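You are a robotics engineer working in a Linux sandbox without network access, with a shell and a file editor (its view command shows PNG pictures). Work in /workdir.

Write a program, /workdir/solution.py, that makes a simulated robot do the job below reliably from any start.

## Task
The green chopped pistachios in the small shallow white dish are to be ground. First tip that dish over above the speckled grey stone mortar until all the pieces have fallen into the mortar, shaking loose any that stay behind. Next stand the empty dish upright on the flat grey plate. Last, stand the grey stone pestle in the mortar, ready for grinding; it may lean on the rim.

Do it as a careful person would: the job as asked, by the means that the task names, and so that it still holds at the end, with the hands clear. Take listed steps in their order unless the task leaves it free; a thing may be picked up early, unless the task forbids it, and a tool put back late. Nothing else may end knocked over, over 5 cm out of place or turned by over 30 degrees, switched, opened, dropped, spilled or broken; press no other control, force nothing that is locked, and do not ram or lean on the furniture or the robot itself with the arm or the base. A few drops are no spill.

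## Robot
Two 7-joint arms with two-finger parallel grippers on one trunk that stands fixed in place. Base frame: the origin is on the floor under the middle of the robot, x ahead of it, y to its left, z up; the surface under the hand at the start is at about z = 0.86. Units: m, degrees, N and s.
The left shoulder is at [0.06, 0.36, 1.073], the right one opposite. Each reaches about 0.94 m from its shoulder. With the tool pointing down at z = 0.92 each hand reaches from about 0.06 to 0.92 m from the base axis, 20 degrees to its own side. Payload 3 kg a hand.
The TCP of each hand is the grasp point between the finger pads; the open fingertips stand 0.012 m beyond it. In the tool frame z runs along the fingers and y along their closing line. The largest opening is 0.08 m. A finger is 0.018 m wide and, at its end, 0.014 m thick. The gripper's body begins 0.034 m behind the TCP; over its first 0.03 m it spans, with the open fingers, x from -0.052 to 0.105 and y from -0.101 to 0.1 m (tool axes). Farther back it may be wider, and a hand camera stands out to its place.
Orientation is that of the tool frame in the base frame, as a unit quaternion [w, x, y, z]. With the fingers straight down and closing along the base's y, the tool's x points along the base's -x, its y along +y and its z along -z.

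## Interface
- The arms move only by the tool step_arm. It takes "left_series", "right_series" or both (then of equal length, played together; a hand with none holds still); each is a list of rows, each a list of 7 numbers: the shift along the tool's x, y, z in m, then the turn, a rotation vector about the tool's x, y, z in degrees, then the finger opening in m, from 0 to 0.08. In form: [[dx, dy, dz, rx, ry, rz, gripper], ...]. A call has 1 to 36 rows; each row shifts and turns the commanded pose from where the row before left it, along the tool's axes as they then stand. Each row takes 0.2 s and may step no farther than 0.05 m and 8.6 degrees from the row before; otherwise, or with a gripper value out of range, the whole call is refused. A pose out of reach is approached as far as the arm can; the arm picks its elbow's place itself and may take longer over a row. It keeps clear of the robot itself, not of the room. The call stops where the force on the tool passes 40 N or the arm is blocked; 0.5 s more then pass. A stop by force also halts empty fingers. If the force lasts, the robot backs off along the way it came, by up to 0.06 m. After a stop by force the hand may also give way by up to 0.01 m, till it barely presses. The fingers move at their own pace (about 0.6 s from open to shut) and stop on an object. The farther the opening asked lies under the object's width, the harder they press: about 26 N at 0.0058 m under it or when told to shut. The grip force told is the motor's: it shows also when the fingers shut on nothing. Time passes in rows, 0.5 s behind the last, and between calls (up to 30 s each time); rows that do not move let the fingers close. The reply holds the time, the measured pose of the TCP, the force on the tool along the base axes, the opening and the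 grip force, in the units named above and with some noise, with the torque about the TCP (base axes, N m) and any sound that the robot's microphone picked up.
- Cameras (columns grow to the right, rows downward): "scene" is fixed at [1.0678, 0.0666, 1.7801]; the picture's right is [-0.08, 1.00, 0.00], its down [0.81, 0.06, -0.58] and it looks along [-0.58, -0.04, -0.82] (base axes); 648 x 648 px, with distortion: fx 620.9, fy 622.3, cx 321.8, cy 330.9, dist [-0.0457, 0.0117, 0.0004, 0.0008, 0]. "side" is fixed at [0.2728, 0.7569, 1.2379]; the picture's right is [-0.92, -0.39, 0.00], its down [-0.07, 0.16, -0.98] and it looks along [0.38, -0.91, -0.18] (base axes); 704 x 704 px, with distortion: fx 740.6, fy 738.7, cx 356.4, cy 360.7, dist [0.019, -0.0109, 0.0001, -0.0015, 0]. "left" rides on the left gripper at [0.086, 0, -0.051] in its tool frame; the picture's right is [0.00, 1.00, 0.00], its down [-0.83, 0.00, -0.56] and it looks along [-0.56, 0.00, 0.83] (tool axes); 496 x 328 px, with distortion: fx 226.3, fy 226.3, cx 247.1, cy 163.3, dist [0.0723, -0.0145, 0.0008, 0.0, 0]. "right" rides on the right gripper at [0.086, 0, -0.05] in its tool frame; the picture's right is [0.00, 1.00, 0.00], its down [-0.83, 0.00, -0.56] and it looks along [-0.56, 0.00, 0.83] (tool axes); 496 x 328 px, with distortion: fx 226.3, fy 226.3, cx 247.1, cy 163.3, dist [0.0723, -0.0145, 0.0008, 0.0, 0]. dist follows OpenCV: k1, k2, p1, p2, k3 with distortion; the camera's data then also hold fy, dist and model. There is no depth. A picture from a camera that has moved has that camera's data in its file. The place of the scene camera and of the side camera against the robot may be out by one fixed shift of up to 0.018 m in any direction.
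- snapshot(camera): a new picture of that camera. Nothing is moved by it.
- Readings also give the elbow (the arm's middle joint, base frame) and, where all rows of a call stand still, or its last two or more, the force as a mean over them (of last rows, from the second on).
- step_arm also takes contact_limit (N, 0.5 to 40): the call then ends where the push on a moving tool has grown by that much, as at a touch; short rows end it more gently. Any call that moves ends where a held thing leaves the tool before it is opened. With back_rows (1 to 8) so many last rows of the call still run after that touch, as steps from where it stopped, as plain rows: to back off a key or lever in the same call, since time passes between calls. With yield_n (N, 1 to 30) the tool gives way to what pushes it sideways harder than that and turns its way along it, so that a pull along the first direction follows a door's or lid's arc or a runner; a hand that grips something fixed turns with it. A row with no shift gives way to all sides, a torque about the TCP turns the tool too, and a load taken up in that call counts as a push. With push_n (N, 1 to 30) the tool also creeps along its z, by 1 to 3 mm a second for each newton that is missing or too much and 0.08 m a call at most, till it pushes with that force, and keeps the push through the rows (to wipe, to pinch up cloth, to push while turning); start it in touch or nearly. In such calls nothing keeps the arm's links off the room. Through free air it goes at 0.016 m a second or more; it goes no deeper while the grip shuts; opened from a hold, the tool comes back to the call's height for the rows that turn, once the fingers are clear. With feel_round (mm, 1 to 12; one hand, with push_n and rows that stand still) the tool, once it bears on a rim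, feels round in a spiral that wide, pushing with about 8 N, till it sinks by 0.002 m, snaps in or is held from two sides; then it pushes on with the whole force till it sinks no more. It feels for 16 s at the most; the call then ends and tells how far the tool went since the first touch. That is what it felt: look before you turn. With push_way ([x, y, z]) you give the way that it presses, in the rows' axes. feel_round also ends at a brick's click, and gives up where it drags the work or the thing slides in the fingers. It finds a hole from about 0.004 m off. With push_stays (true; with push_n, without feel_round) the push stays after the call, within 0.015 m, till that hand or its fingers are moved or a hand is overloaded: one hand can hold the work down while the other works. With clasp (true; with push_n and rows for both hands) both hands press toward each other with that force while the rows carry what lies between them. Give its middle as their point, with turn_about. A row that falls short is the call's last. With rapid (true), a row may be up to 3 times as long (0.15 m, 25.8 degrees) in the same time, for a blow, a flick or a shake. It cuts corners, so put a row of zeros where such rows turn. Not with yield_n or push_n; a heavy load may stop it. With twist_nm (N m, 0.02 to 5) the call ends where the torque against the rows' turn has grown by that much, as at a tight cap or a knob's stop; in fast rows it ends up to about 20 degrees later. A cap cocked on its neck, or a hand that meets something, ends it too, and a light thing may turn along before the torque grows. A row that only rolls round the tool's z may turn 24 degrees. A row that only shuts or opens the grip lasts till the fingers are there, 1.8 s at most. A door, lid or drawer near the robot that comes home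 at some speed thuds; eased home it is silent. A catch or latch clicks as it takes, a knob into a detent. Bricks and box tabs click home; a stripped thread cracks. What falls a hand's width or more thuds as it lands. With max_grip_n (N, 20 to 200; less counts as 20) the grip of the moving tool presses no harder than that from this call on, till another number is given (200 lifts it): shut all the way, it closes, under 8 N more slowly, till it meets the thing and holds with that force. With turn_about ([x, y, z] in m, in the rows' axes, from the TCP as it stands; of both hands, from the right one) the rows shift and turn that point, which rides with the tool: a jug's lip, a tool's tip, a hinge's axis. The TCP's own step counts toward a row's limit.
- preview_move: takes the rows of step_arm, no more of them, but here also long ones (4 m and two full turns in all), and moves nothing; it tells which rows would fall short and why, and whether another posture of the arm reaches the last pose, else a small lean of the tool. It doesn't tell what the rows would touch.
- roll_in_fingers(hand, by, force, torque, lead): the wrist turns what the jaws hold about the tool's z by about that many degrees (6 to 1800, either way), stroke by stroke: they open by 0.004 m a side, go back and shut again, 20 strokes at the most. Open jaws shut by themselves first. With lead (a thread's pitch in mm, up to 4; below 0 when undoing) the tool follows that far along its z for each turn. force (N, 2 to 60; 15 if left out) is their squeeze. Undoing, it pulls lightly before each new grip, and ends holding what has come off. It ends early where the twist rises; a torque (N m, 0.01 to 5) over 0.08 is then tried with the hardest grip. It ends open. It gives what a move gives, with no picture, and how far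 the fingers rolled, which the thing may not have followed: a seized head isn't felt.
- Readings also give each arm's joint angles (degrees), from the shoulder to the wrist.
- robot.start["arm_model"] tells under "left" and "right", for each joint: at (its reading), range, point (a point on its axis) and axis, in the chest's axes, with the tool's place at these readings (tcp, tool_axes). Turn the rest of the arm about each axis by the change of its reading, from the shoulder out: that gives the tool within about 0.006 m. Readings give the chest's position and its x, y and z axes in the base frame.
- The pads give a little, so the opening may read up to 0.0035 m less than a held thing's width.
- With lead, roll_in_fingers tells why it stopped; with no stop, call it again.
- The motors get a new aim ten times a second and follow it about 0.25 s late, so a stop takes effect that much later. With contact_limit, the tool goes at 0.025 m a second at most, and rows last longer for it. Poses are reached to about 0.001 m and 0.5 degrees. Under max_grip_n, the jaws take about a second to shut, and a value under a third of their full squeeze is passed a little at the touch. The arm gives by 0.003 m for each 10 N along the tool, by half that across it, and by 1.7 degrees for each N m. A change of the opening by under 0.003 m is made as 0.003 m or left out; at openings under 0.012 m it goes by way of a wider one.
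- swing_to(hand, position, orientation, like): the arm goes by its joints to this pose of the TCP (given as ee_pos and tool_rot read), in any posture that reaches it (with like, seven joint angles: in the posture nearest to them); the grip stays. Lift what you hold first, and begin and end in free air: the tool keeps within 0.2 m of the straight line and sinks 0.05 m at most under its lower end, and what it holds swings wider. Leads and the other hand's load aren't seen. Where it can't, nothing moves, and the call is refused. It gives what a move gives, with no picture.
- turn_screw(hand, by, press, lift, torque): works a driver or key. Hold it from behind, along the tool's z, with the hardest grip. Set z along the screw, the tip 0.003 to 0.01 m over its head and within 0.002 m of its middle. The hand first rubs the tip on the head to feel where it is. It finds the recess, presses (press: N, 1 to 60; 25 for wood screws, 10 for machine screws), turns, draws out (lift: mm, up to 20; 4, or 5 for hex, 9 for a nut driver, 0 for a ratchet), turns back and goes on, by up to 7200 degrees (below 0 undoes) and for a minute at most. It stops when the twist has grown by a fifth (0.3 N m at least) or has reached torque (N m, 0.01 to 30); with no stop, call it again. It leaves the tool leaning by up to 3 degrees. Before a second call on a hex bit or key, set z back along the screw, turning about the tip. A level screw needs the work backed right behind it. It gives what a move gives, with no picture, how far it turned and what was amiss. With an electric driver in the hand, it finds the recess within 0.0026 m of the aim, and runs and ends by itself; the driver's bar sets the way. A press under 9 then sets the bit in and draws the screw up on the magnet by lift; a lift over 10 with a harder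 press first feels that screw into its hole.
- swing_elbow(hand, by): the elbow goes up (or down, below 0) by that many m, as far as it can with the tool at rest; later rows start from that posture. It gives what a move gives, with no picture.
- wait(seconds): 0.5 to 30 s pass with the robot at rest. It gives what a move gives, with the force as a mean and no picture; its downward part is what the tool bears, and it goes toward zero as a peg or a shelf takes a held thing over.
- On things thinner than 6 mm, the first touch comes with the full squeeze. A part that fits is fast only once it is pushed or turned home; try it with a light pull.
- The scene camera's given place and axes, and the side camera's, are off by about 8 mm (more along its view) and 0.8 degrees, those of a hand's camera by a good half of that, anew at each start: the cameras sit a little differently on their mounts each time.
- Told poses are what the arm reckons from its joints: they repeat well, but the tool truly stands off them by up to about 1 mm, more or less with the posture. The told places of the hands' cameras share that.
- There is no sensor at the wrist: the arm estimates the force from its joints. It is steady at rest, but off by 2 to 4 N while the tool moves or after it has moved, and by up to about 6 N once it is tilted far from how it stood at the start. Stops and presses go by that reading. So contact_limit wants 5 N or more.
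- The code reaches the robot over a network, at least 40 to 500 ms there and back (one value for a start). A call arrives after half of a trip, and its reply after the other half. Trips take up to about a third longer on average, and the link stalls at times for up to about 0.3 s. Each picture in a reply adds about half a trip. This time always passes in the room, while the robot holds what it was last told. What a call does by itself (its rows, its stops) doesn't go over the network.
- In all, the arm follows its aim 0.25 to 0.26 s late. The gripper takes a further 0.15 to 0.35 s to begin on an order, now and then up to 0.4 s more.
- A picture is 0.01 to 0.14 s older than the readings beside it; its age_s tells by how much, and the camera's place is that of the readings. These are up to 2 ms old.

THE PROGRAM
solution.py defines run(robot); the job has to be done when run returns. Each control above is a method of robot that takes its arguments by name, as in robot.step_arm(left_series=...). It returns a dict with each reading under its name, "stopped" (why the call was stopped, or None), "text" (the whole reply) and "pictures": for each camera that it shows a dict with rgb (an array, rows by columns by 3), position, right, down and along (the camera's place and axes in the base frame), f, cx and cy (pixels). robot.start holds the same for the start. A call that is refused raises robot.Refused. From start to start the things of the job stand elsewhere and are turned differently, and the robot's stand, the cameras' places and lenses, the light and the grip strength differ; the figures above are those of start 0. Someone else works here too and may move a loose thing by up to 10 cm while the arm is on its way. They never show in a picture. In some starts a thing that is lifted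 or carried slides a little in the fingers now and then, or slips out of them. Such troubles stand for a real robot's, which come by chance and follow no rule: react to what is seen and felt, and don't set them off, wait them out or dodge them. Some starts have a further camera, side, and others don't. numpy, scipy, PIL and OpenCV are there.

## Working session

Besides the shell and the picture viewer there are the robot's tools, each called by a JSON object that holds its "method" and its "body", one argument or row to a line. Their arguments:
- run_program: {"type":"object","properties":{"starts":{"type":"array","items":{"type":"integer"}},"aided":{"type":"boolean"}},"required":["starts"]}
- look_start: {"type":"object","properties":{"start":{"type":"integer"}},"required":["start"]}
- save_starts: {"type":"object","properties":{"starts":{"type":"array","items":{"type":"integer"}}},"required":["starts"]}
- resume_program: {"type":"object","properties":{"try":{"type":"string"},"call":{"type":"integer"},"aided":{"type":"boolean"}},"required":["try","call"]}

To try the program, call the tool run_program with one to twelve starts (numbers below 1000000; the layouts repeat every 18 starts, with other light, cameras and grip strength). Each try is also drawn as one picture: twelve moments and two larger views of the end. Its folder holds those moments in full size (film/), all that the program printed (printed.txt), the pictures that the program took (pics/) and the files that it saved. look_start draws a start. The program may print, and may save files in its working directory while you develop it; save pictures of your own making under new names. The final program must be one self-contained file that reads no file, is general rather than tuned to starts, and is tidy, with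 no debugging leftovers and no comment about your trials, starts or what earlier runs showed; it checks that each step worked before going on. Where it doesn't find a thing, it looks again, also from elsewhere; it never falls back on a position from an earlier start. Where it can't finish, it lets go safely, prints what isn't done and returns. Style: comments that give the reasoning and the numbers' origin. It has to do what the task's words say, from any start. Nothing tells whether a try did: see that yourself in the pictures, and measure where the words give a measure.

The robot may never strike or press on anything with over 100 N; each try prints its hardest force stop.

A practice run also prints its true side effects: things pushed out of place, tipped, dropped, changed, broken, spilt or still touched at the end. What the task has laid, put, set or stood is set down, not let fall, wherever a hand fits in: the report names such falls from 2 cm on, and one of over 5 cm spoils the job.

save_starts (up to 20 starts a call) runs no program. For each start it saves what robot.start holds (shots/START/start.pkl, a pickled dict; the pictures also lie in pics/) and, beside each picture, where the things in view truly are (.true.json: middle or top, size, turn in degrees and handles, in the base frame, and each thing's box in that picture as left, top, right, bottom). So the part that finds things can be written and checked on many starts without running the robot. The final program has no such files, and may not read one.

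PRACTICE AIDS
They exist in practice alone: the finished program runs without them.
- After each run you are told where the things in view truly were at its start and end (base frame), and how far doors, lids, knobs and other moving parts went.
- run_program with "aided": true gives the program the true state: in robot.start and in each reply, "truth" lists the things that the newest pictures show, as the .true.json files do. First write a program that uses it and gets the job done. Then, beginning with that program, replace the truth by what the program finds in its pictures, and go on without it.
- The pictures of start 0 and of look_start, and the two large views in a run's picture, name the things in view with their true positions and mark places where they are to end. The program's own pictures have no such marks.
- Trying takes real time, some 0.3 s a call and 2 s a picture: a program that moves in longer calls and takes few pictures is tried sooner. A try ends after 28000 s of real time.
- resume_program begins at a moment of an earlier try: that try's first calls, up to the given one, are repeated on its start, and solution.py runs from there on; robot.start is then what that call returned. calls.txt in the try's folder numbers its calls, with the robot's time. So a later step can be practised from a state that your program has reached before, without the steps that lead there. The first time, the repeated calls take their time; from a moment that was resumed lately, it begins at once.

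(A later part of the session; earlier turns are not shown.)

```bash
cd /workdir && cat src/c_arm.py src/d_paths.py
```

```text
# ---------------------------------------------------------------- the arms

# The hand as balls (x, y, z, radius) in the tool frame, from the gripper's data and the arm's looks.
FINGER = np.array([(0, 0.007, 0.003, 0.010), (0, 0.009, -0.010, 0.011), (0, 0.018, -0.026, 0.012)])
FINGERS = 2 * len(FINGER)
HAND = np.array([(0, y, -0.066, 0.033) for y in (-0.072, -0.036, 0, 0.036, 0.072)]
                + [(0, -0.086, -0.050, 0.017), (0, 0.086, -0.050, 0.017), (-0.034, 0, -0.054, 0.024),
                   (0.090, 0, -0.059, 0.026), (0.050, 0, -0.080, 0.016),                      # camera and its stalk
                   (0, 0, -0.130, 0.070), (0, 0, -0.190, 0.055), (0, 0, -0.250, 0.052)])      # wrist
# The forearm: (share of the way from wrist to elbow, offset toward the robot's middle, radius).
FOREARM = np.array([(0, -0.005, 0.055), (0, 0.075, 0.058), (0.22, 0.080, 0.045), (0.45, 0.045, 0.065),
                    (0.70, 0, 0.070), (1, 0, 0.100)])

CAMERA, WRIST = np.array([0.086, 0, -0.051]), np.array([0, 0, -0.21])
EASY_REACH = 0.74                               # from shoulder to wrist; the arm is straight at 0.80
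DOWN = pose(np.diag([-1.0, 1.0, -1.0]))         # the tool pointing straight down
OPEN = 0.08
BRISK, STEADY, GENTLE = (0.04, 7.5), (0.02, 6), (0.006, 3)      # paces: m and degrees a row of 0.2 s
TOUCH = 7                                       # N; the force reading is off by up to 4 N while the arm moves


class Trouble(Exception):
    """A step did not go as planned.  It is tried again from what can then be seen."""


class BadGrip(Trouble):
    """What is held has to be put down and taken anew."""


class OutOfReach(BadGrip):
    """No arm can get there as things stand."""


class Failure(Exception):
    """The job cannot be finished."""


class Arm:
    """One arm: a model of it to plan with, and its moves."""

    def __init__(self, robot, side):
        self.robot, self.side = robot, side
        model = robot.start['arm_model'][side]
        chest = pose(np.transpose(robot.start['chest axes']), robot.start['chest position'])
        self.axes = unit(model['axis'] @ chest[:3, :3].T)
        self.points = carried(chest, np.array(model['point']))
        self.tool = chest @ pose(Rotation.from_matrix(np.transpose(model['tool_axes'])).as_matrix(), model['tcp'])
        self.zero = np.array(model['at'])
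        self.low, self.high = np.array(model['range']).T
        # The arm is stretched where joint 4 reads 26, and the wrist loses a freedom where joint 6 reads 0.
        self.low[[3, 5]] = 27, 6
        self.shoulder = self.points[0]
        self.inward = -np.sign(self.shoulder[1])
        self.note(robot.start)
        self.aim = self.pose                    # rows count from the commanded pose, not the measured one
        self.opening = min(self.width, OPEN)
        self.rest = self.pose
        self.aside = shift(self.shoulder + [0.32, -0.12 * self.inward, 0.15]) @ DOWN
        self.camera_shift = np.zeros(3)

    def note(self, reply):
        quaternion = np.roll(reply[self.side + '_tool_rot'], -1)
        self.pose = pose(Rotation.from_quat(quaternion).as_matrix(), reply[self.side + '_ee_pos'])
        self.joints = np.array(reply[self.side + '_joint angles'])
        self.width = reply[self.side + '_width']

    def links(self, joints):
        """How each link has moved since the start, for joint angles (..., 7)."""
        rotations = turn(self.axes, joints - self.zero)
        steps = pose(rotations, self.points - (rotations @ self.points[..., None])[..., 0])
        return np.stack(list(itertools.accumulate(np.moveaxis(steps, -3, 0), np.matmul)), -3)

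    def solve(self, goals, joints, rounds):
        """Joint angles for tool poses by damped least squares, and how far each misses (0.2 m count as 1 rad).

        Joint 3 stays, and so the elbow stays up; the real arm, which may also swing its elbow, can do no less.
        """
        for _ in range(rounds):
            links = self.links(joints)
            tool = links[:, -1] @ self.tool
            miss = np.hstack([(goals - tool)[:, :3, 3], 0.2 * np.radians(rotation_vector(goals @ inv(tool)))])
            axes = (links[..., :3, :3] @ self.axes[..., None])[..., 0]
            levers = tool[:, None, :3, 3] - carried(links, self.points[:, None])[..., 0, :]
            effect = np.concatenate([np.cross(axes, levers), 0.2 * axes], -1)
            effect[:, 2] = 0
            step = np.degrees(effect @ np.linalg.solve(np.swapaxes(effect, 1, 2) @ effect + 1e-4 * np.eye(6), miss[..., None]))[..., 0]
            joints = joints + step / np.maximum(np.abs(step).max(1, keepdims=True) / 25, 1)
            joints[:, :6] = np.clip(joints[:, :6], self.low[:6], self.high[:6])
        return joints, norm(miss, axis=1)

    def postures(self, paths, joints=None):
        """Joint angles along tool paths (n x k poses), and a cost for each that grows near the joints' limits."""
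        if joints is None:
            joints = np.tile(self.zero * [1, 1, 0, 1, 0, 1, 1], (len(paths), 1))
            seed = self.links(joints[:1])[0, -1] @ self.tool
            joints[:, 6] += twist(inv(seed) @ paths[:, 0]) * np.sign(self.axes[6] @ self.tool[:3, 2])
            joints, _ = self.solve(paths[:, 0], joints, 10)
            middle = (self.low[6] + self.high[6]) / 2
            joints[:, 6] = (joints[:, 6] - middle + 180) % 360 - 180 + middle
        else:
            joints = np.tile(joints, (len(paths), 1))
        postures, costs = [], np.zeros(len(paths))
        for goals in np.swapaxes(paths, 0, 1):
            joints, miss = self.solve(goals, joints, 7)
            margin = np.minimum(joints - self.low, self.high - joints).min(1)
            costs = np.maximum(costs, np.where((miss > 0.001) | (margin < 0), np.inf, np.exp(-margin.clip(0) / 15)))
            postures.append(joints)
        return np.stack(postures, 1), costs

    def balls(self, joints, opening):
        """The hand and forearm as centres (..., m, 3) and radii (m); the fingers come first."""
        finger = FINGER + [0, opening / 2, 0, 0]
        hand = np.concatenate([finger, finger * [1, -1, 1, 1], HAND])
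        links = self.links(joints)
        elbow = carried(links[..., 3, :, :], self.points[3:4])
        wrist = carried(links[..., 4, :, :], self.points[5:6])
        inward = links[..., 4, None, :3, :3] @ self.axes[5] * self.inward
        forearm = wrist + FOREARM[:, :1] * (elbow - wrist) + FOREARM[:, 1:2] * inward
        return (np.concatenate([carried(links[..., 6, :, :] @ self.tool, hand[:, :3]), forearm], -2),
                np.concatenate([hand[:, 3], FOREARM[:, 2]]))

    def body(self):
        """The balls as the arm now stands; the measured pose takes the model's error out."""
        centres, radii = self.balls(self.joints, self.width)
        return carried(self.pose @ inv(self.links(self.joints)[-1] @ self.tool), centres), radii

    def raised(self, place, height):
        """A pose brought up to a height, and as much nearer as keeps the arm from being stretched more."""
        rise = UP * max(height - place[2, 3], 0)
        wrist = carried(place, WRIST[None])[0] - self.shoulder
        level = np.sqrt(max(norm(wrist), EASY_REACH) ** 2 - (wrist + rise)[2] ** 2)
        return shift(rise - unit(wrist * [1, 1, 0]) * max(norm(wrist[:2]) - level, 0)) @ place

    def ways_to(self, goal, height):
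        """Two ways to a pose at no less than a height, which turn about the vertical in either sense."""
        start, end = self.raised(self.aim, height), self.raised(goal, height)
        fractions = np.linspace(0, 1, 10)
        short = twist(end @ inv(start))
        ways = []
        for angle in (short, short - np.copysign(360, short)):
            way = between(start, pose(turn(UP, -angle) @ end[:3, :3], end[:3, 3]), fractions)
            way[:, :3, :3] = turn(UP, angle * fractions) @ way[:, :3, :3]
            ways.append(way)
        return np.array(ways)

    def rows(self, poses):
        steps = inv(np.concatenate([[self.aim], poses[:-1]])) @ poses
        return {self.side + '_series': np.column_stack([steps[:, :3, 3], rotation_vector(steps), np.full(len(steps), self.opening)]).tolist()}

    def reaches(self, poses):
        """The robot's own word on a path."""
        try:
            return 'fall short' not in self.robot.preview_move(**self.rows(poses))['text']
        except self.robot.Refused:
            return False

    def play(self, poses, **options):
        """One row for each pose; gives the reason if the arm did not get through them."""
        try:
            reply = self.robot.step_arm(**self.rows(poses), **options)
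        except self.robot.Refused as refusal:
            return str(refusal)
        self.note(reply)
        # Poses are reached to about 0.001 m and 0.5 degrees; a greater miss means that the aim is not known.
        miss = max(norm((self.pose - poses[-1])[:3, 3]) / 0.0015, norm(rotation_vector(inv(self.pose) @ poses[-1])))
        self.aim = poses[-1] if miss < 1 and not reply['stopped'] else self.pose
        return reply['stopped'] or ('it fell short' if miss > 5 else None)

    def move(self, keys, pace, **options):
        """Go through key poses in straight lines; gives the reason if the arm was stopped."""
        poses = []
        for start, end in itertools.pairwise([self.aim, *np.reshape(keys, (-1, 4, 4))]):
            rows = max(norm((end - start)[:3, 3]) / pace[0], norm(rotation_vector(inv(start) @ end)) / pace[1])
            count = int(np.ceil(rows - 1e-3))
            poses += list(between(start, end, np.arange(1, count + 1) / count)) if count else []
        for first in range(0, len(poses), 36):
            stopped = self.play(np.array(poses[first:first + 36]), **options)
            if stopped:
                return stopped
        return None

    def go(self, keys, pace, **options):
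        stopped = self.move(keys, pace, **options)
        if stopped:
            raise Trouble(f'the {self.side} arm stopped: {stopped}')

    def grip(self, opening):
        self.opening = opening
        self.play(self.aim[None])

    def swing_home(self):
        """Back to the pose and posture of the start, from high enough for the swing to sink and stray."""
        if np.abs(self.aim - self.rest).max() < 0.02:
            return
        self.move(self.raised(self.aim, 1.16), STEADY)
        if self.pose[2, 3] > 1.12:
            start = self.robot.start
            with contextlib.suppress(self.robot.Refused):
                self.note(self.robot.swing_to(hand=self.side, position=start[self.side + '_ee_pos'],
                                              orientation=start[self.side + '_tool_rot'], like=self.zero.tolist()))
                self.aim = self.pose


# ---------------------------------------------------------------- grips and paths

# A path is a row of key poses of the held thing (or of the empty tool) in the frame of the thing it leads to.
# The functions give many paths that are all the same to the task, but not to the arm.
YAWS = spin(UP, np.arange(0.0, 360, 15))[:, None]
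# Level moves that a lying pestle may be given.
SLIDES = shift(heading(np.arange(0.0, 360, 30)) * np.array([0.07, 0.12])[:, None, None]).reshape(-1, 4, 4)

# Tipping: (angle, the lip's place ahead of the mortar's middle, its height over the rim).  The lip stays as low
# as the foot of the dish, and later the palm, allow, and a little short because the pieces fall forward.
TIPPING = np.array([(0, 0.030, 0.065), (25, 0.015, 0.045), (50, 0.0, 0.032), (70, -0.008, 0.025), (90, -0.010, 0.025),
                    (105, -0.010, 0.040), (118, -0.008, 0.054), (128, -0.005, 0.070)])
LAST_LOOK = 3                                   # index of the last angle at which no piece moves yet
PESTLE_LEAN = 22                                # off plumb; from about 35 on, the bulb skids away over the pieces


def back(distance):
    """A step back along the fingers."""
    return shift(UP * -distance)


def reaching(grip):
    """Tool poses over the thing, just short of it, and on it."""
    return [grip @ back(0.135), grip @ back(0.04), grip]


def liftings(grip):
    return YAWS @ np.array([*reaching(grip), shift(UP * 0.03) @ grip])


def swung(grip, angle=70):
    """The grip once the pestle has swung about its knob; friction ends a free swing some 20 degrees short of plumb."""
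    return shift(X * PESTLE_KNOB) @ spin(Y, angle) @ shift(X * -PESTLE_KNOB) @ grip


def raisings(grip):
    """The fingers lift the thin end of the pestle in an arc about the bulb, which bears most of the weight meanwhile."""
    rise = np.array([15, 30, 45, 60, 75])
    return np.array([[*reaching(grip), *spin(Y, -rise) @ swung(grip, rise)]])


def slidings(grip):
    """The pestle is eased off the table by 3 mm and drawn along."""
    eased = shift(UP * 0.003) @ grip
    slides = spin(Y, -PESTLE_SLOPE) @ SLIDES @ spin(Y, PESTLE_SLOPE)
    return np.array([[*reaching(grip), eased, *between(eased, slide @ eased, [0.5, 1]), slide @ grip] for slide in slides])


class Hold(NamedTuple):
    """A way to take a thing."""
    name: str
    grips: np.ndarray                           # tool poses in the thing's frame; the first is the ideal
    paths: Callable                             # from a grip to the tool paths that take the thing with it
    opening: float                              # on the way in and out
    widths: tuple                               # what a good grip reads; the pads give by up to 0.003


# The dish is wider than the jaws open, so they pinch its wall, leaning as the wall does.  With the TCP level with
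# the rim the inner fingertip ends just over the bend to the floor.  A sideways lean adds reach.
BY_RIM = Hold('dish', combine(shift([-DISH_R, 0, 0.0015]), spin(Y, -DISH_WALL), spin(UP, [90, -90]), DOWN,
                              [back(-0.0018), spin(Y, -18), spin(Y, 18)]), liftings, 0.018, (0.0012, 0.0055))
# The wall has 14 flats.  On a flat the pinch reads 0.0025 and lets the dish slide; astride the edge between two
# it reads 0.0045 and holds far better.
FLAT, ASTRIDE = 360 / 14, 0.0038
# The pinch holds 0.1 to 0.16 N m.  Taken by the knob, the pestle (3 N) pulls with 0.2 N m: it swings as in a hinge
# and hangs bulb down by itself.  The fingertips then pass 0.002 to 0.005 m over the table.
BY_THIN_END = Hold('pestle', combine(shift([PESTLE_KNOB - 0.007, 0, 0.0015]), spin(Y, [0, 8, -8, 16, -15, 24]),
                                     spin(UP, [180, 0]), DOWN), raisings, 0.056, (0.021, 0.033))
# If the thin end is too far off, or too near the mortar for the palm, the pestle is first moved by another part.
BY_ANY_PART = Hold('pestle', combine(shift([(PESTLE_BALANCE, 0, 0.003), (0.005, 0, 0.002)]), spin(UP, [0, 25, -25]),
                                     spin(Y, [0, 12, -12]), spin(X, [0, 12, -12]), spin(UP, [180, 0]), DOWN),
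                   slidings, 0.066, (0.021, 0.042))


def pourings():
    """The lip opposite the grip goes down: no finger is in the way, and the weight does not twist the pinch."""
    angle, ahead, height = TIPPING.T
    return YAWS @ shift(np.outer(ahead, X) + np.outer(MORTAR_H + height, UP)) @ spin(Y, angle) @ shift(X * -DISH_R)


def settings(height=0.0, short=0.0):
    """The dish comes from the side of the grip down on a surface at this height, so much short of the middle."""
    return YAWS @ shift([(-short - 0.03, 0, height + 0.12), (-short, 0, height + 0.025), (-short, 0, height)]) @ RESTING['dish']


def platings():
    """The plate's floor is flat to 0.055 m from its middle, so the foot may stand 0.02 m off it to spare reach."""
    return np.concatenate([settings(PLATE_FLOOR), settings(PLATE_FLOOR, 0.02)])


def standings(hang):
    """The bulb goes down to the floor as the pestle hangs (so far off plumb), then the shaft is leant toward the rim.

    It stops 2 degrees short, for to push on past the rim would lever the bulb away.
    """
    bulb = leaning(PESTLE_LEAN)[:3, 3]
    bulbs = bulb * np.array([(0.5, 0, 1), (1, 0, 1), (1, 0, 1), (1, 0, 1)]) + np.outer([MORTAR_H - MORTAR_FLOOR + 0.025, 0.03, 0, 0], UP)
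    return YAWS @ pose(turn(Y, np.array([min(hang, PESTLE_LEAN - 7)] * 3 + [PESTLE_LEAN - 2]) - 90), bulbs)


def lookouts(distances, slants):
    """Tool poses from which the camera sees the origin, at 28 degrees from the fingers and so clear of them."""
    return combine(YAWS[::2], spin(Y, slants), shift(np.outer(distances, UP)), spin(Y, -28), spin(UP, 180), DOWN,
                   shift(-CAMERA))[:, None]
```

```bash
cd /workdir && cat src/e_job.py
```

```text
# ---------------------------------------------------------------- the table, and getting about over it

CELL = 0.005
CELLS = on_table(places(CELL)).reshape(*[len(np.arange(low, high, CELL)) for low, high in AREA], 3)
LOW_CLUTTER, TALL_CLUTTER = 0.05, 0.125         # heights taken for small things, and for those over 0.14 m wide
PASSAGE = TABLE + 0.13                          # what travels stays above this: over the mortar and tall clutter


def disc(radius):
    return cv2.getStructuringElement(cv2.MORPH_ELLIPSE, (2 * round(radius / CELL) + 1,) * 2)


def distances(mask):
    """For each cell, how far off the nearest marked one is."""
    return ndimage.distance_transform_edt(~mask) * CELL if mask.any() else np.ones(mask.shape)


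def cell_values(grid, points):
    return ndimage.map_coordinates(grid, np.moveaxis(points[..., :2] - CELLS[0, 0, :2], -1, 0) / CELL, order=1, mode='nearest')


def middle(name, place):
    return place[:3, 3] + place[:3, 0] * (PESTLE_MIDDLE if name == 'pestle' else 0)


def blocked(tools, target, centres, radii):
    """For cameras on tools at these poses: the share of a target's surroundings that is out of view or behind balls."""
    eyes = carried(tools, CAMERA[None])
    rays = target + heading(np.arange(0.0, 360, 45)) * 0.07 + UP * 0.04 - eyes
    sight = tools[:, None, :3, :3] @ turn(Y, -28) @ UP
    offsets = centres.reshape(-1, 3) - eyes[:, :, None]
    along = (dot(offsets, rays[:, :, None]) / dot(rays, rays)[:, :, None]).clip(0, 1)
    behind = norm(offsets - along * rays[:, :, None], axis=-1).reshape(len(tools), -1, len(centres), len(radii)) < radii
    astray = (angle_between(rays, sight) > 24) | (norm(rays, axis=-1) > 0.58)
    return (behind.any(-1) | astray[..., None]).mean((1, 2))


class Workplace:
    """What is known of the things and the arms, how it is kept up to date, and how the arms get about."""

    def __init__(self, robot):
        self.robot = robot
        self.arms = [Arm(robot, 'left'), Arm(robot, 'right')]
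        self.at = {}                            # pose of each thing, as last seen standing
        self.doubted = set()                    # things that have to be looked for before the next step
        self.holder = self.hold = None          # the arm that holds a thing, and its Hold
        self.as_taken = self.in_hand = None     # that thing's pose in the tool frame, at first and now
        self.poured = self.pestle_put_in = False
        self.low_clutter = self.tall_clutter = self.inland = np.ones(CELLS.shape[:2])

    @property
    def held(self):
        return self.hold.name if self.hold else None

    def slipped(self):
        return self.hold is not None and self.holder.width < self.hold.widths[0] / 2

    def other(self, arm):
        return self.arms[arm is self.arms[0]]

    def offset(self, name, other):
        """Level distance between two things."""
        return apart(self.at[name][:3, 3], self.at[other][:3, 3]) if name in self.at and other in self.at else np.inf

    def view(self, arm, picture=None):
        """A hand camera's picture, with the robot's own parts left out."""
        picture = picture or self.robot.snapshot(camera=arm.side)['pictures'][arm.side]
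        view = View(picture, arm.pose[:3, :3] @ arm.camera_shift)
        view.hide_balls(*self.other(arm).body())
        view.hide_balls(*[part[:FINGERS] for part in arm.body()])
        return view

    def views(self):
        return [self.view(arm) for arm in self.arms]

    def survey(self):
        """Set the hand cameras right, find the four things and map the rest of the table."""
        views = []
        for arm in self.arms:
            picture = self.robot.start['pictures'].get(arm.side) or self.robot.snapshot(camera=arm.side)['pictures'][arm.side]
            arm.camera_shift = camera_shift(View(picture), arm.pose, arm.width)
            views.append(self.view(arm, picture))
        unseen = [name for name in RESTING if not self.sight(name, views)]
        self.map_table(views + [view for name in unseen for view in self.locate(name)])

    def find(self, name, view, near):
        """The best fit of a thing in a view, and its score, which is 1 or more for a sure one."""
        # Stone would be taken for stone, and the dish may stand on the plate.
        others = {'pestle': {'mortar'}, 'plate': {'dish'}}.get(name, set()) & self.at.keys() - {self.held}
        bodies = [hull(other, self.at[other]) for other in others]
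        if self.held:
            bodies.append(hull(self.held, self.holder.pose @ self.in_hand))
        if name == 'pestle' and self.pestle_put_in:
            standing = find_standing_pestle(view.without(bodies, 0.25), self.at['mortar'])
            if standing[1] >= 1:
                return standing
        view = view.without(bodies, 0.85 if near is None or name == 'dish' else 0.55)
        if name == 'dish':
            on_plate = 'plate' in self.at and near is not None and apart(near, self.at['plate'][:3, 3]) < PLATE_R
            return find_dish(view, near, not self.poured, PLATE_FLOOR * on_plate)
        return {'mortar': find_mortar, 'plate': find_plate, 'pestle': find_lying_pestle}[name](view, near)

    def sight(self, name, views, near=None):
        """Search these views for a thing, and note its place if it shows."""
        place, score = max((self.find(name, view, near) for view in views), key=lambda fit: fit[1])
        if score >= 1:
            self.at[name] = place
            self.doubted.discard(name)
        return score >= 1

    def locate(self, name):
        """Look for a thing from here, from several sides of its last place, and all over the table; gives the views."""
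        last = [middle(name, self.at[name])] if name in self.at else []
        if last and self.sight(name, views := self.views(), last[0]):
            return views
        tried = [arm.aim[:3, 3] for arm in self.arms]
        for number, spot in enumerate(last * 3 + list(on_table(lattice((0.6, 0.8), (0.2, 0.0, -0.25))))):
            paths = shift(spot * [1, 1, 0] + UP * TABLE) @ lookouts([0.33, 0.40], [10, 25, 40])
            options = []
            for arm in self.arms:
                if arm is not self.holder:
                    centres, radii = self.other(arm).body()
                    costs = self.rate(arm, paths, OPEN) + 5 * blocked(paths[:, 0], spot, centres[None], radii)
                    costs += 4 * np.exp(-cdist(paths[:, 0, :3, 3], tried) / 0.08).sum(1)
                    options += zip(costs, itertools.repeat(arm), paths)
            with contextlib.suppress(OutOfReach):
                arm = self.set_out(options)[1]
                tried.append(arm.aim[:3, 3])
                if self.sight(name, views := [self.view(arm)], spot if number < 3 * len(last) else None):
                    return views
        raise Failure(f'the {name} cannot be found')

    def check(self, name, *views):
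        """Look whether a thing is still in its place, right before a move that depends on that."""
        before = self.at[name]
        if not self.sight(name, views, middle(name, before)):
            self.doubted.add(name)
            raise Trouble(f'the {name} does not show where it was')
        if apart(*[carried(place, COLUMNS[name][:, :3]) for place in (before, self.at[name])]).max() > 0.02:
            raise Trouble(f'the {name} is no longer where it was')

    def check_grip(self):
        """Feel that the thing is still held, and see how it now sits in the fingers; gives the view."""
        arm = self.holder
        if self.slipped():
            raise Trouble(f'the {self.held} has slipped out')
        view = self.view(arm)
        in_hand, score = fit_held(self.held, view, arm.pose, self.as_taken)
        if score >= 1:
            self.in_hand = in_hand
        return view

    def map_table(self, views):
        """Mark as clutter what no view shows as bare table, and measure the bare room round the mortar."""
        bare = np.zeros(CELLS.shape[:2], bool)
        busy = bare.copy()
        for view in views:
            seen, plain = view.sample(CELLS, view.plain)
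            # Specks and veins go first; closing then fills the outlines of white bowls.
            rough = cv2.morphologyEx((seen & (plain < 0.5)).astype(np.uint8), cv2.MORPH_OPEN, np.ones((2, 2)))
            rough = cv2.morphologyEx(rough, cv2.MORPH_CLOSE, disc(0.015)) > 0
            bare |= seen & ~rough
            for name, place in self.at.items():
                view.hide(hull(name, place))
            busy |= rough & view.sample(CELLS)[0]
        clutter = cv2.morphologyEx((busy & ~bare).astype(np.uint8), cv2.MORPH_OPEN, disc(0.01))      # drops the table's edges
        self.low_clutter = distances(clutter > 0)
        self.tall_clutter = distances(cv2.morphologyEx(cv2.morphologyEx(clutter, cv2.MORPH_CLOSE, disc(0.04)), cv2.MORPH_OPEN, disc(0.07)) > 0)
        # The table top is taken to be the hull of the bare patch that the mortar stands in.
        patches = ndimage.label(distances(~bare) > 0.012)[0]
        counts = np.bincount(patches[apart(CELLS, self.at['mortar'][:3, 3]) < 0.15], minlength=2)
        top = np.zeros(bare.shape, np.uint8)
        if patches.any():
            cv2.fillConvexPoly(top, cv2.convexHull(cv2.findNonZero((patches == counts[1:].argmax() + 1).astype(np.uint8))), 1)
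        self.inland = distances(top == 0)

    def obstacles(self, gone=None):
        """(name, top, radius) of the columns of the things that stand on the table."""
        for name in sorted((self.at.keys() & COLUMNS.keys()) - {gone, self.held}):
            for top, radius in zip(carried(self.at[name], COLUMNS[name][:, :3]), COLUMNS[name][:, 3]):
                yield name, top, radius

    def room(self, points, gone=None):
        """How much bare table there is round these points."""
        return np.min([cell_values(np.minimum(self.low_clutter, self.inland), points)]
                      + [apart(points, top) - radius for _, top, radius in self.obstacles(gone)], 0)

    def rate(self, arm, paths, opening, target=None, gone=None, joints=None, avoid=None):
        """A cost for each tool path, infinite if it is out of reach or hits something.

        The fingers may come near the target, and the thing that is gone (or held) is not in the way.
        """
        postures, costs = arm.postures(paths, joints)
        centres, radii = arm.balls(postures, opening)
        height = centres[..., 2]
        gaps = height - TABLE - radii
        gaps[..., :FINGERS] = np.inf
        for name, top, radius in self.obstacles(gone):
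            gap = np.hypot((apart(centres, top) - radius).clip(0), (height - top[2]).clip(0)) - radii
            first = FINGERS if name == target else 0
            gaps[..., first:] = np.minimum(gaps, gap)[..., first:]
        gaps = gaps.min(1)
        costs += np.where(gaps.min(1) < 0.002, np.inf, np.exp(-gaps.clip(0) / 0.012).sum(1))
        # The clutter's heights are only assumed, so it makes a path dear but not impossible.
        for grid, top, weight in ((self.low_clutter, LOW_CLUTTER, 1.0), (self.tall_clutter, TALL_CLUTTER, 0.2)):
            gaps = np.hypot(cell_values(grid, centres), (height - TABLE - top).clip(0)) - radii
            costs += weight * np.exp(-gaps.min(1).clip(-0.015) / 0.012).sum(1)
        if avoid is not None:
            gaps = np.array([(cdist(path.reshape(-1, 3), avoid[0]) - avoid[1] - np.tile(radii, len(path))[:, None]).min() for path in centres])
            costs += np.where(gaps < 0.025, np.inf, 2 * np.exp(-gaps.clip(0) / 0.04))
        return costs

    def travel_height(self, arm):
        """How high the TCP has to be for whatever hangs from the hand to pass over everything."""
        below = arm.aim[2, 3] - hull(self.held, arm.aim @ self.in_hand)[:, 2].min() if arm is self.holder else 0.03
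        return max([PASSAGE] + [top[2] + 0.04 for _, top, _ in self.obstacles()]) + below

    def way_to(self, arm, path, avoid=None):
        """The better way to a path's first pose; None if there is none."""
        ways = arm.ways_to(path[0], self.travel_height(arm))
        _, costs = arm.postures(np.concatenate([ways[:, 1:], [path] * 2], 1), arm.joints)
        if avoid is not None:
            costs += self.rate(arm, ways[:, 1:], arm.opening, joints=arm.joints, avoid=avoid)
        return ways[costs.argmin()] if np.isfinite(costs.min()) else None

    def stand_by(self, arm, busy, path, watched):
        """Bring the idle arm out of the busy one's path, and to where it has the watched thing in view."""
        centres, radii = busy.balls(busy.postures(path[None], busy.joints)[0][0], busy.opening)
        if arm is self.holder:
            # It must not tilt what it holds.
            spots = [arm.aim, *[pose(arm.aim[:3, :3], spot[:3, 3]) for spot in (arm.rest, arm.aside)]]
        else:
            spots = [arm.aim, arm.rest, arm.aside]
            if watched:
                spots += list((shift(self.at[watched][:3, 3]) @ lookouts([0.38, 0.48], [30, 45]))[:, 0])
        spots = np.array(spots)
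        costs = self.rate(arm, spots[:, None], arm.opening, avoid=(centres.reshape(-1, 3), np.tile(radii, len(centres))))
        costs += 2 * norm((spots - arm.aim)[:, :3, 3], axis=1) + 0.5 * (np.arange(len(spots)) > 0)
        if watched:
            costs += 5 * blocked(spots, self.at[watched][:3, 3], centres[-3:], radii)
        for index in np.argsort(costs)[:8]:
            if not np.isfinite(costs[index]):
                break
            if index == 0:
                return True
            way = self.way_to(arm, spots[index:index + 1], busy.body())
            if way is not None and arm.reaches(way):
                arm.go([*way, spots[index]], STEADY if arm is self.holder else BRISK)
                return True
        return False

    def set_out(self, options, watched=None):
        """Go to the start of the cheapest (cost, arm, tool path, ...) that the robot can follow, and give that option."""
        for option in sorted((option for option in options if np.isfinite(option[0])), key=lambda option: option[0])[:10]:
            arm, path = option[1:3]
            way = self.way_to(arm, path)
            if way is None:
                continue
            whole = np.concatenate([way, path])
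            if self.stand_by(self.other(arm), arm, whole, watched) and arm.reaches(whole):
                arm.go([*way, path[0]], STEADY if arm is self.holder else BRISK)
                return option
        raise OutOfReach('there is no way for the hand to its next place')


# ---------------------------------------------------------------- the job

ROUNDS = 25                                     # steps in all, repeated ones included
POURS = 3                                       # what sticks through so many is left in the dish
SHAKES = (0.02, 0.035, 0.045)                   # ever longer strokes


class Job(Workplace):

    def __init__(self, robot):
        super().__init__(robot)
        self.pours = self.regrips = 0
        self.empty = False
        self.way_up = None                      # the tool path by which the held thing was taken

    def tools(self, goal, paths, in_hand=None):
        """The tool poses that take the held thing along paths to a goal."""
        return self.at[goal] @ paths @ inv(self.in_hand if in_hand is None else in_hand)

    def outlook(self, arm, name, grip, goal, paths):
        """Cost of the best path on to a goal, if the thing is taken with this grip."""
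        return self.rate(arm, self.tools(goal, paths, inv(grip)), 0.01, goal, gone=name).min()

    def take(self, hold, outlook, watched=None):
        """Pick a thing up with the arm and grip that suit both its place and the outlook on what comes next."""
        name, ideal = hold.name, hold.grips[0]
        paths = np.array([hold.paths(grip) for grip in hold.grips])
        options = []
        for arm in self.arms:
            rated = self.rate(arm, self.at[name] @ np.concatenate(paths), hold.opening, name).reshape(paths.shape[:2])
            for grip, choices, costs in zip(hold.grips, paths, rated):
                if np.isfinite(costs.min()):
                    askew = angle_between(grip[:3, 2], ideal[:3, 2]) + np.degrees(np.arccos(min(abs(grip[:3, 1] @ ideal[:3, 1]), 1)))
                    # The camera sees most of a pestle from its thin end.
                    costs = costs + outlook(arm, grip) + 0.03 * askew + 0.5 * (name == 'pestle' and grip[0, 0] < 0)
                    options += [(cost, arm, self.at[name] @ path, grip, path) for cost, path in zip(costs, choices)]
        _, arm, _, grip, path = self.set_out(options, watched)
        arm.grip(hold.opening)
        for pace in (STEADY, GENTLE):
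            self.check(name, self.view(arm))
            arm.go(self.at[name] @ path[1], pace)
        self.doubted.add(name)
        path = self.at[name] @ path
        arm.go(path[2], GENTLE, contact_limit=TOUCH + 2)
        arm.grip(0.0)
        if hold is BY_RIM:
            path = self.better_pinch(arm, path)
        if not hold.widths[0] < arm.width < hold.widths[1]:
            raise Trouble(f'the grip on the {name} reads {arm.width:.4f} m')
        self.doubted.discard(name)
        self.holder, self.hold, self.way_up = arm, hold, path
        self.as_taken = self.in_hand = inv(swung(grip) if hold is BY_THIN_END else grip)
        arm.go(path[3:], GENTLE)

    def better_pinch(self, arm, path):
        """Pinch again higher if a fingertip is wedged in the bend, or half a flat on; gives the path so changed."""
        dish = self.at['dish']
        for low, high, choices in ((BY_RIM.widths[1], 0.012, lambda: [path @ back(0.002)]),
                                   (BY_RIM.widths[0], ASTRIDE, lambda: (dish @ spin(UP, [FLAT / 2, -FLAT / 2]) @ inv(dish))[:, None] @ path)):
            if low < arm.width < high:
                paths = np.array(choices())
                costs = self.rate(arm, paths[:, 2:], BY_RIM.opening, 'dish', joints=arm.joints)
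                if np.isfinite(costs.min()):
                    path = paths[costs.argmin()]
                    arm.grip(BY_RIM.opening)
                    arm.go(path[2], GENTLE)
                    arm.grip(0.0)
        return path

    def check_pinch(self):
        """The pads overlap the wall by 0.012 m.  A dish that has slid by a third of that is not safe to pour from."""
        slide = (carried(self.in_hand, -DISH_R * X[None]) - carried(self.as_taken, -DISH_R * X[None]))[0, 2]
        if self.regrips < 4 and (slide > 0.004 or self.holder.width < 0.0023):
            self.regrips += 1
            raise BadGrip(f'the dish has slid in the fingers by {slide:.3f} m')

    def carry(self, goal, paths):
        """Bring the held thing to the start of the best of these paths, and give that path."""
        tools = self.tools(goal, paths)
        costs = self.rate(self.holder, tools, self.holder.width, goal) + 25 * norm(paths[:, -1, :2, 3], axis=1)
        costs += 0.002 * norm(rotation_vector(tools[:, 0] @ inv(self.holder.aim)), axis=1)
        return self.set_out(zip(costs, itertools.repeat(self.holder), tools, paths), goal if goal in COLUMNS else None)[3]

    def check_both(self, goal):
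        """Look at the held thing and at its goal, which the idle hand's camera watches too."""
        own = self.check_grip()
        if goal in COLUMNS:
            self.check(goal, own, self.view(self.other(self.holder)))

    def lower(self, goal, place, leeway):
        """Down till the held thing is felt to stand, or is lower by the leeway than where it should; gives how high it is."""
        target = self.tools(goal, place)
        self.holder.move(shift(UP * -leeway) @ target, GENTLE, contact_limit=TOUCH)
        if self.slipped():
            raise Trouble(f'the {self.held} has slipped out')
        above = (self.holder.pose - target)[2, 3]
        if above > leeway + 0.008:
            self.doubted |= {goal} & COLUMNS.keys()
            raise Trouble(f'the {self.held} touched something {above:.3f} m too high')
        return above

    def release(self):
        arm, hold = self.holder, self.hold
        self.at[hold.name] = arm.pose @ self.in_hand
        self.doubted.add(hold.name)
        self.holder = self.hold = None
        arm.grip(hold.opening)
        arm.go(arm.aim @ back(0.05), (0.01, 3))
        arm.go(arm.raised(arm.aim, max(self.travel_height(arm), arm.aim[2, 3] + 0.03)), STEADY)
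        return arm

    def set_down(self, goal, paths):
        path = self.carry(goal, paths)
        for pace in (STEADY, GENTLE):
            self.check_both(goal)
            self.holder.go(self.tools(goal, path[1]), pace)
        self.lower(goal, path[2], 0.003)
        return self.release()

    def let_go(self):
        """Lay the pestle back as it was taken; stand the dish on a bare spot nearby that both arms reach well."""
        arm = self.holder
        if self.held == 'dish':
            reach = np.max([apart(CELLS, arm.shoulder) for arm in self.arms], 0)
            worth = 5 * self.room(CELLS).clip(max=0.10) - reach.clip(0.72) - 0.2 * apart(CELLS, arm.aim[:3, 3])
            self.at['spot'] = shift(CELLS.reshape(-1, 3)[worth.argmax()])
            self.set_down('spot', settings())
        elif self.held:
            way_down = self.way_up[:1:-1]
            self.set_out([(0, arm, way_down)])
            arm.move(way_down, GENTLE, contact_limit=2 * TOUCH)
            self.in_hand = inv(arm.pose) @ self.at['pestle']
            self.release()

    def slide_pestle(self):
        """Draw the pestle over bare table to where its thin end can be taken."""
        slides = spin(Y, -PESTLE_SLOPE) @ SLIDES
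        ends = self.at['pestle'] @ slides @ spin(Y, PESTLE_SLOPE)
        raised = np.concatenate([raisings(grip) for grip in BY_THIN_END.grips])
        costs = np.min([self.rate(arm, np.concatenate(ends[:, None, None] @ raised), BY_THIN_END.opening, gone='pestle')
                        .reshape(len(ends), -1).min(1) for arm in self.arms], 0).clip(max=20)
        swept = carried(np.array([between(self.at['pestle'], end, [0.25, 0.5, 0.75, 1]) for end in ends]), np.outer(PESTLE_BALLS[:, 0], X))
        room = self.room(swept, 'pestle') - PESTLE_BALLS[:, 1]
        room_now = self.room(carried(self.at['pestle'], np.outer(PESTLE_BALLS[:, 0], X)), 'pestle') - PESTLE_BALLS[:, 1]
        costs += np.where(room.min((1, 2)) < min(room_now.min(), 0.015), np.inf, 2 * np.exp(-room[:, -1].min(1) / 0.03))
        # Held by the bulb, the pestle trails its thin end on the table, so it can only be pulled.
        sideways = np.where(angle_between(SLIDES[:, :3, 3], -X) > 35, np.inf, 1.0)
        self.take(BY_ANY_PART, lambda arm, grip: costs + (sideways if grip[0, 3] < PESTLE_BALANCE / 2 else 0))
        self.release()

    def pour(self):
        if not self.held:
            self.take(BY_RIM, lambda arm, grip: self.outlook(arm, 'dish', grip, 'mortar', pourings())
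                      + min(self.outlook(arm, 'dish', grip, 'plate', platings()), 5), 'mortar')
        arm = self.holder
        self.check_grip()
        self.check_pinch()
        path = self.carry('mortar', pourings())
        for part, pace in ((path[:LAST_LOOK + 1], (0.012, 5)), (path[LAST_LOOK:], (0.005, 2))):
            self.check_both('mortar')
            self.check_pinch()
            arm.go(self.tools('mortar', part), pace)
        self.pours += 1
        self.poured = True
        for stroke in (*SHAKES, None):
            self.empty = not pieces_in(self.check_grip(), arm.pose @ self.in_hand)
            if self.empty or not stroke:
                break
            # Straight up and down, so that what comes loose falls into the mortar.
            arm.play(shift(np.outer([stroke, 0] * 4, UP)) @ self.tools('mortar', path[-1]))
        arm.go(self.tools('mortar', path[::-1]), STEADY)
        self.check_both('mortar')

    def stand_dish(self):
        if not self.held:
            self.take(BY_RIM, lambda arm, grip: min(self.outlook(arm, 'dish', grip, 'plate', platings()), 50), 'plate')
        view = self.view(self.set_down('plate', platings()))
        self.doubted.add('plate')
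        # From above, the whole inside shows.
        self.check('dish', view)
        self.empty = not pieces_in(view, self.at['dish'])

    def stand_pestle(self):
        if not self.held:
            try:
                self.take(BY_THIN_END, lambda arm, grip: self.outlook(arm, 'pestle', swung(grip), 'mortar', standings(20)), 'mortar')
            except OutOfReach:
                return self.slide_pestle()
        arm = self.holder
        start = self.carry('mortar', standings(20))[0]
        self.check_both('mortar')
        hang = np.degrees(np.arcsin((arm.pose @ self.in_hand)[2, 2]))
        if hang > 40:
            raise Trouble(f'the pestle hangs {hang:.0f} degrees off plumb')
        paths = standings(hang)
        path = paths[(paths[:, 0, :3, 1] @ start[:3, 1]).argmax()]
        arm.go(self.tools('mortar', path[0]), (0.01, 6))
        arm.go(self.tools('mortar', path[1]), GENTLE, contact_limit=TOUCH)
        self.check_both('mortar')
        # Pieces under the bulb, and how far the pestle has slid in the fingers, are hard to see: so much leeway.
        above = self.lower('mortar', path[2], 0.010)
        arm.move(shift(UP * above) @ self.tools('mortar', path[3]), GENTLE, contact_limit=TOUCH)
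        self.pestle_put_in = True
        self.release()
        self.locate('pestle')
        self.retire()
        self.doubted |= {'dish', 'plate'}

    def dish_on_plate(self):
        """The plate's flat floor is 0.055 m in radius."""
        return self.held != 'dish' and self.offset('dish', 'plate') < 0.045

    def pestle_stands(self):
        return self.held != 'pestle' and self.offset('pestle', 'mortar') < MORTAR_BORE and self.at['pestle'][2, 0] > 0.5

    def next_step(self):
        if not self.empty and self.pours < POURS:
            return self.pour
        if not self.dish_on_plate():
            return self.stand_dish
        return None if self.pestle_stands() else self.stand_pestle

    def recover(self, trouble):
        """Back out of a step that went wrong."""
        if self.slipped():
            self.at[self.held] = self.holder.pose @ self.in_hand
            self.doubted.add(self.held)
            self.holder = self.hold = None
        if self.hold is BY_ANY_PART:
            self.release()
        for arm in self.arms:
            if arm is self.holder:
                if self.held == 'dish':
                    dish = arm.aim @ self.in_hand
                    arm.move(pose(turn(UP, twist(dish)), dish[:3, 3] + UP * 0.01) @ inv(self.in_hand), STEADY)
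                arm.move(shift(UP * max(self.travel_height(arm) - arm.aim[2, 3], 0)) @ arm.aim, STEADY)
            elif arm.aim[2, 3] < PASSAGE:
                arm.grip(min(max(arm.opening, arm.width + 0.015), OPEN))
                arm.move(arm.aim @ back(PASSAGE + 0.03 - arm.aim[2, 3]), STEADY)
        if isinstance(trouble, BadGrip):
            self.let_go()
        if isinstance(trouble, OutOfReach):
            self.retire()

    def retire(self):
        """Empty hands go back to where they began; one may have to wait for the other."""
        for arm in self.arms * 2:
            if arm is not self.holder:
                arm.swing_home()

    def work(self):
        self.survey()
        last = None
        for _ in range(ROUNDS):
            try:
                if last:
                    self.recover(last)
                last = None
                for name in sorted(self.doubted):
                    self.locate(name)
                if self.held != 'dish' and self.offset('dish', 'mortar') < MORTAR_R:
                    raise Failure('the dish lies in the mortar, where the fingers cannot get at it')
                step = self.next_step()
                if step is None:
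                    return
                step()
            except Trouble as trouble:
                print(f'Trying again: {trouble}.')
                last = trouble
        raise Failure('too many steps went wrong')

    def abandon(self):
        """Put down what is held: in a good place if that can be done, else on whatever is under it."""
        try:
            self.recover(BadGrip())
        except Trouble:
            if self.holder:
                self.holder.move(shift(UP * (TABLE + 0.02 - self.holder.aim[2, 3])) @ self.holder.aim, GENTLE, contact_limit=TOUCH)
                with contextlib.suppress(Trouble):
                    self.release()


def run(robot):
    job = Job(robot)
    try:
        job.work()
    except (Failure, Trouble) as failure:
        print(f'Giving up: {failure}.')
        job.abandon()
    job.retire()
    undone = [words for done, words in ((job.empty, 'the pistachios are not all in the mortar'),
                                        (job.dish_on_plate() and 'dish' not in job.doubted, 'the dish is not on the plate'),
                                        (job.pestle_stands() and 'pestle' not in job.doubted, 'the pestle does not stand in the mortar'))
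              if not done]
    print(f'Not done: {"; ".join(undone)}.' if undone else 'The job is done.')
```

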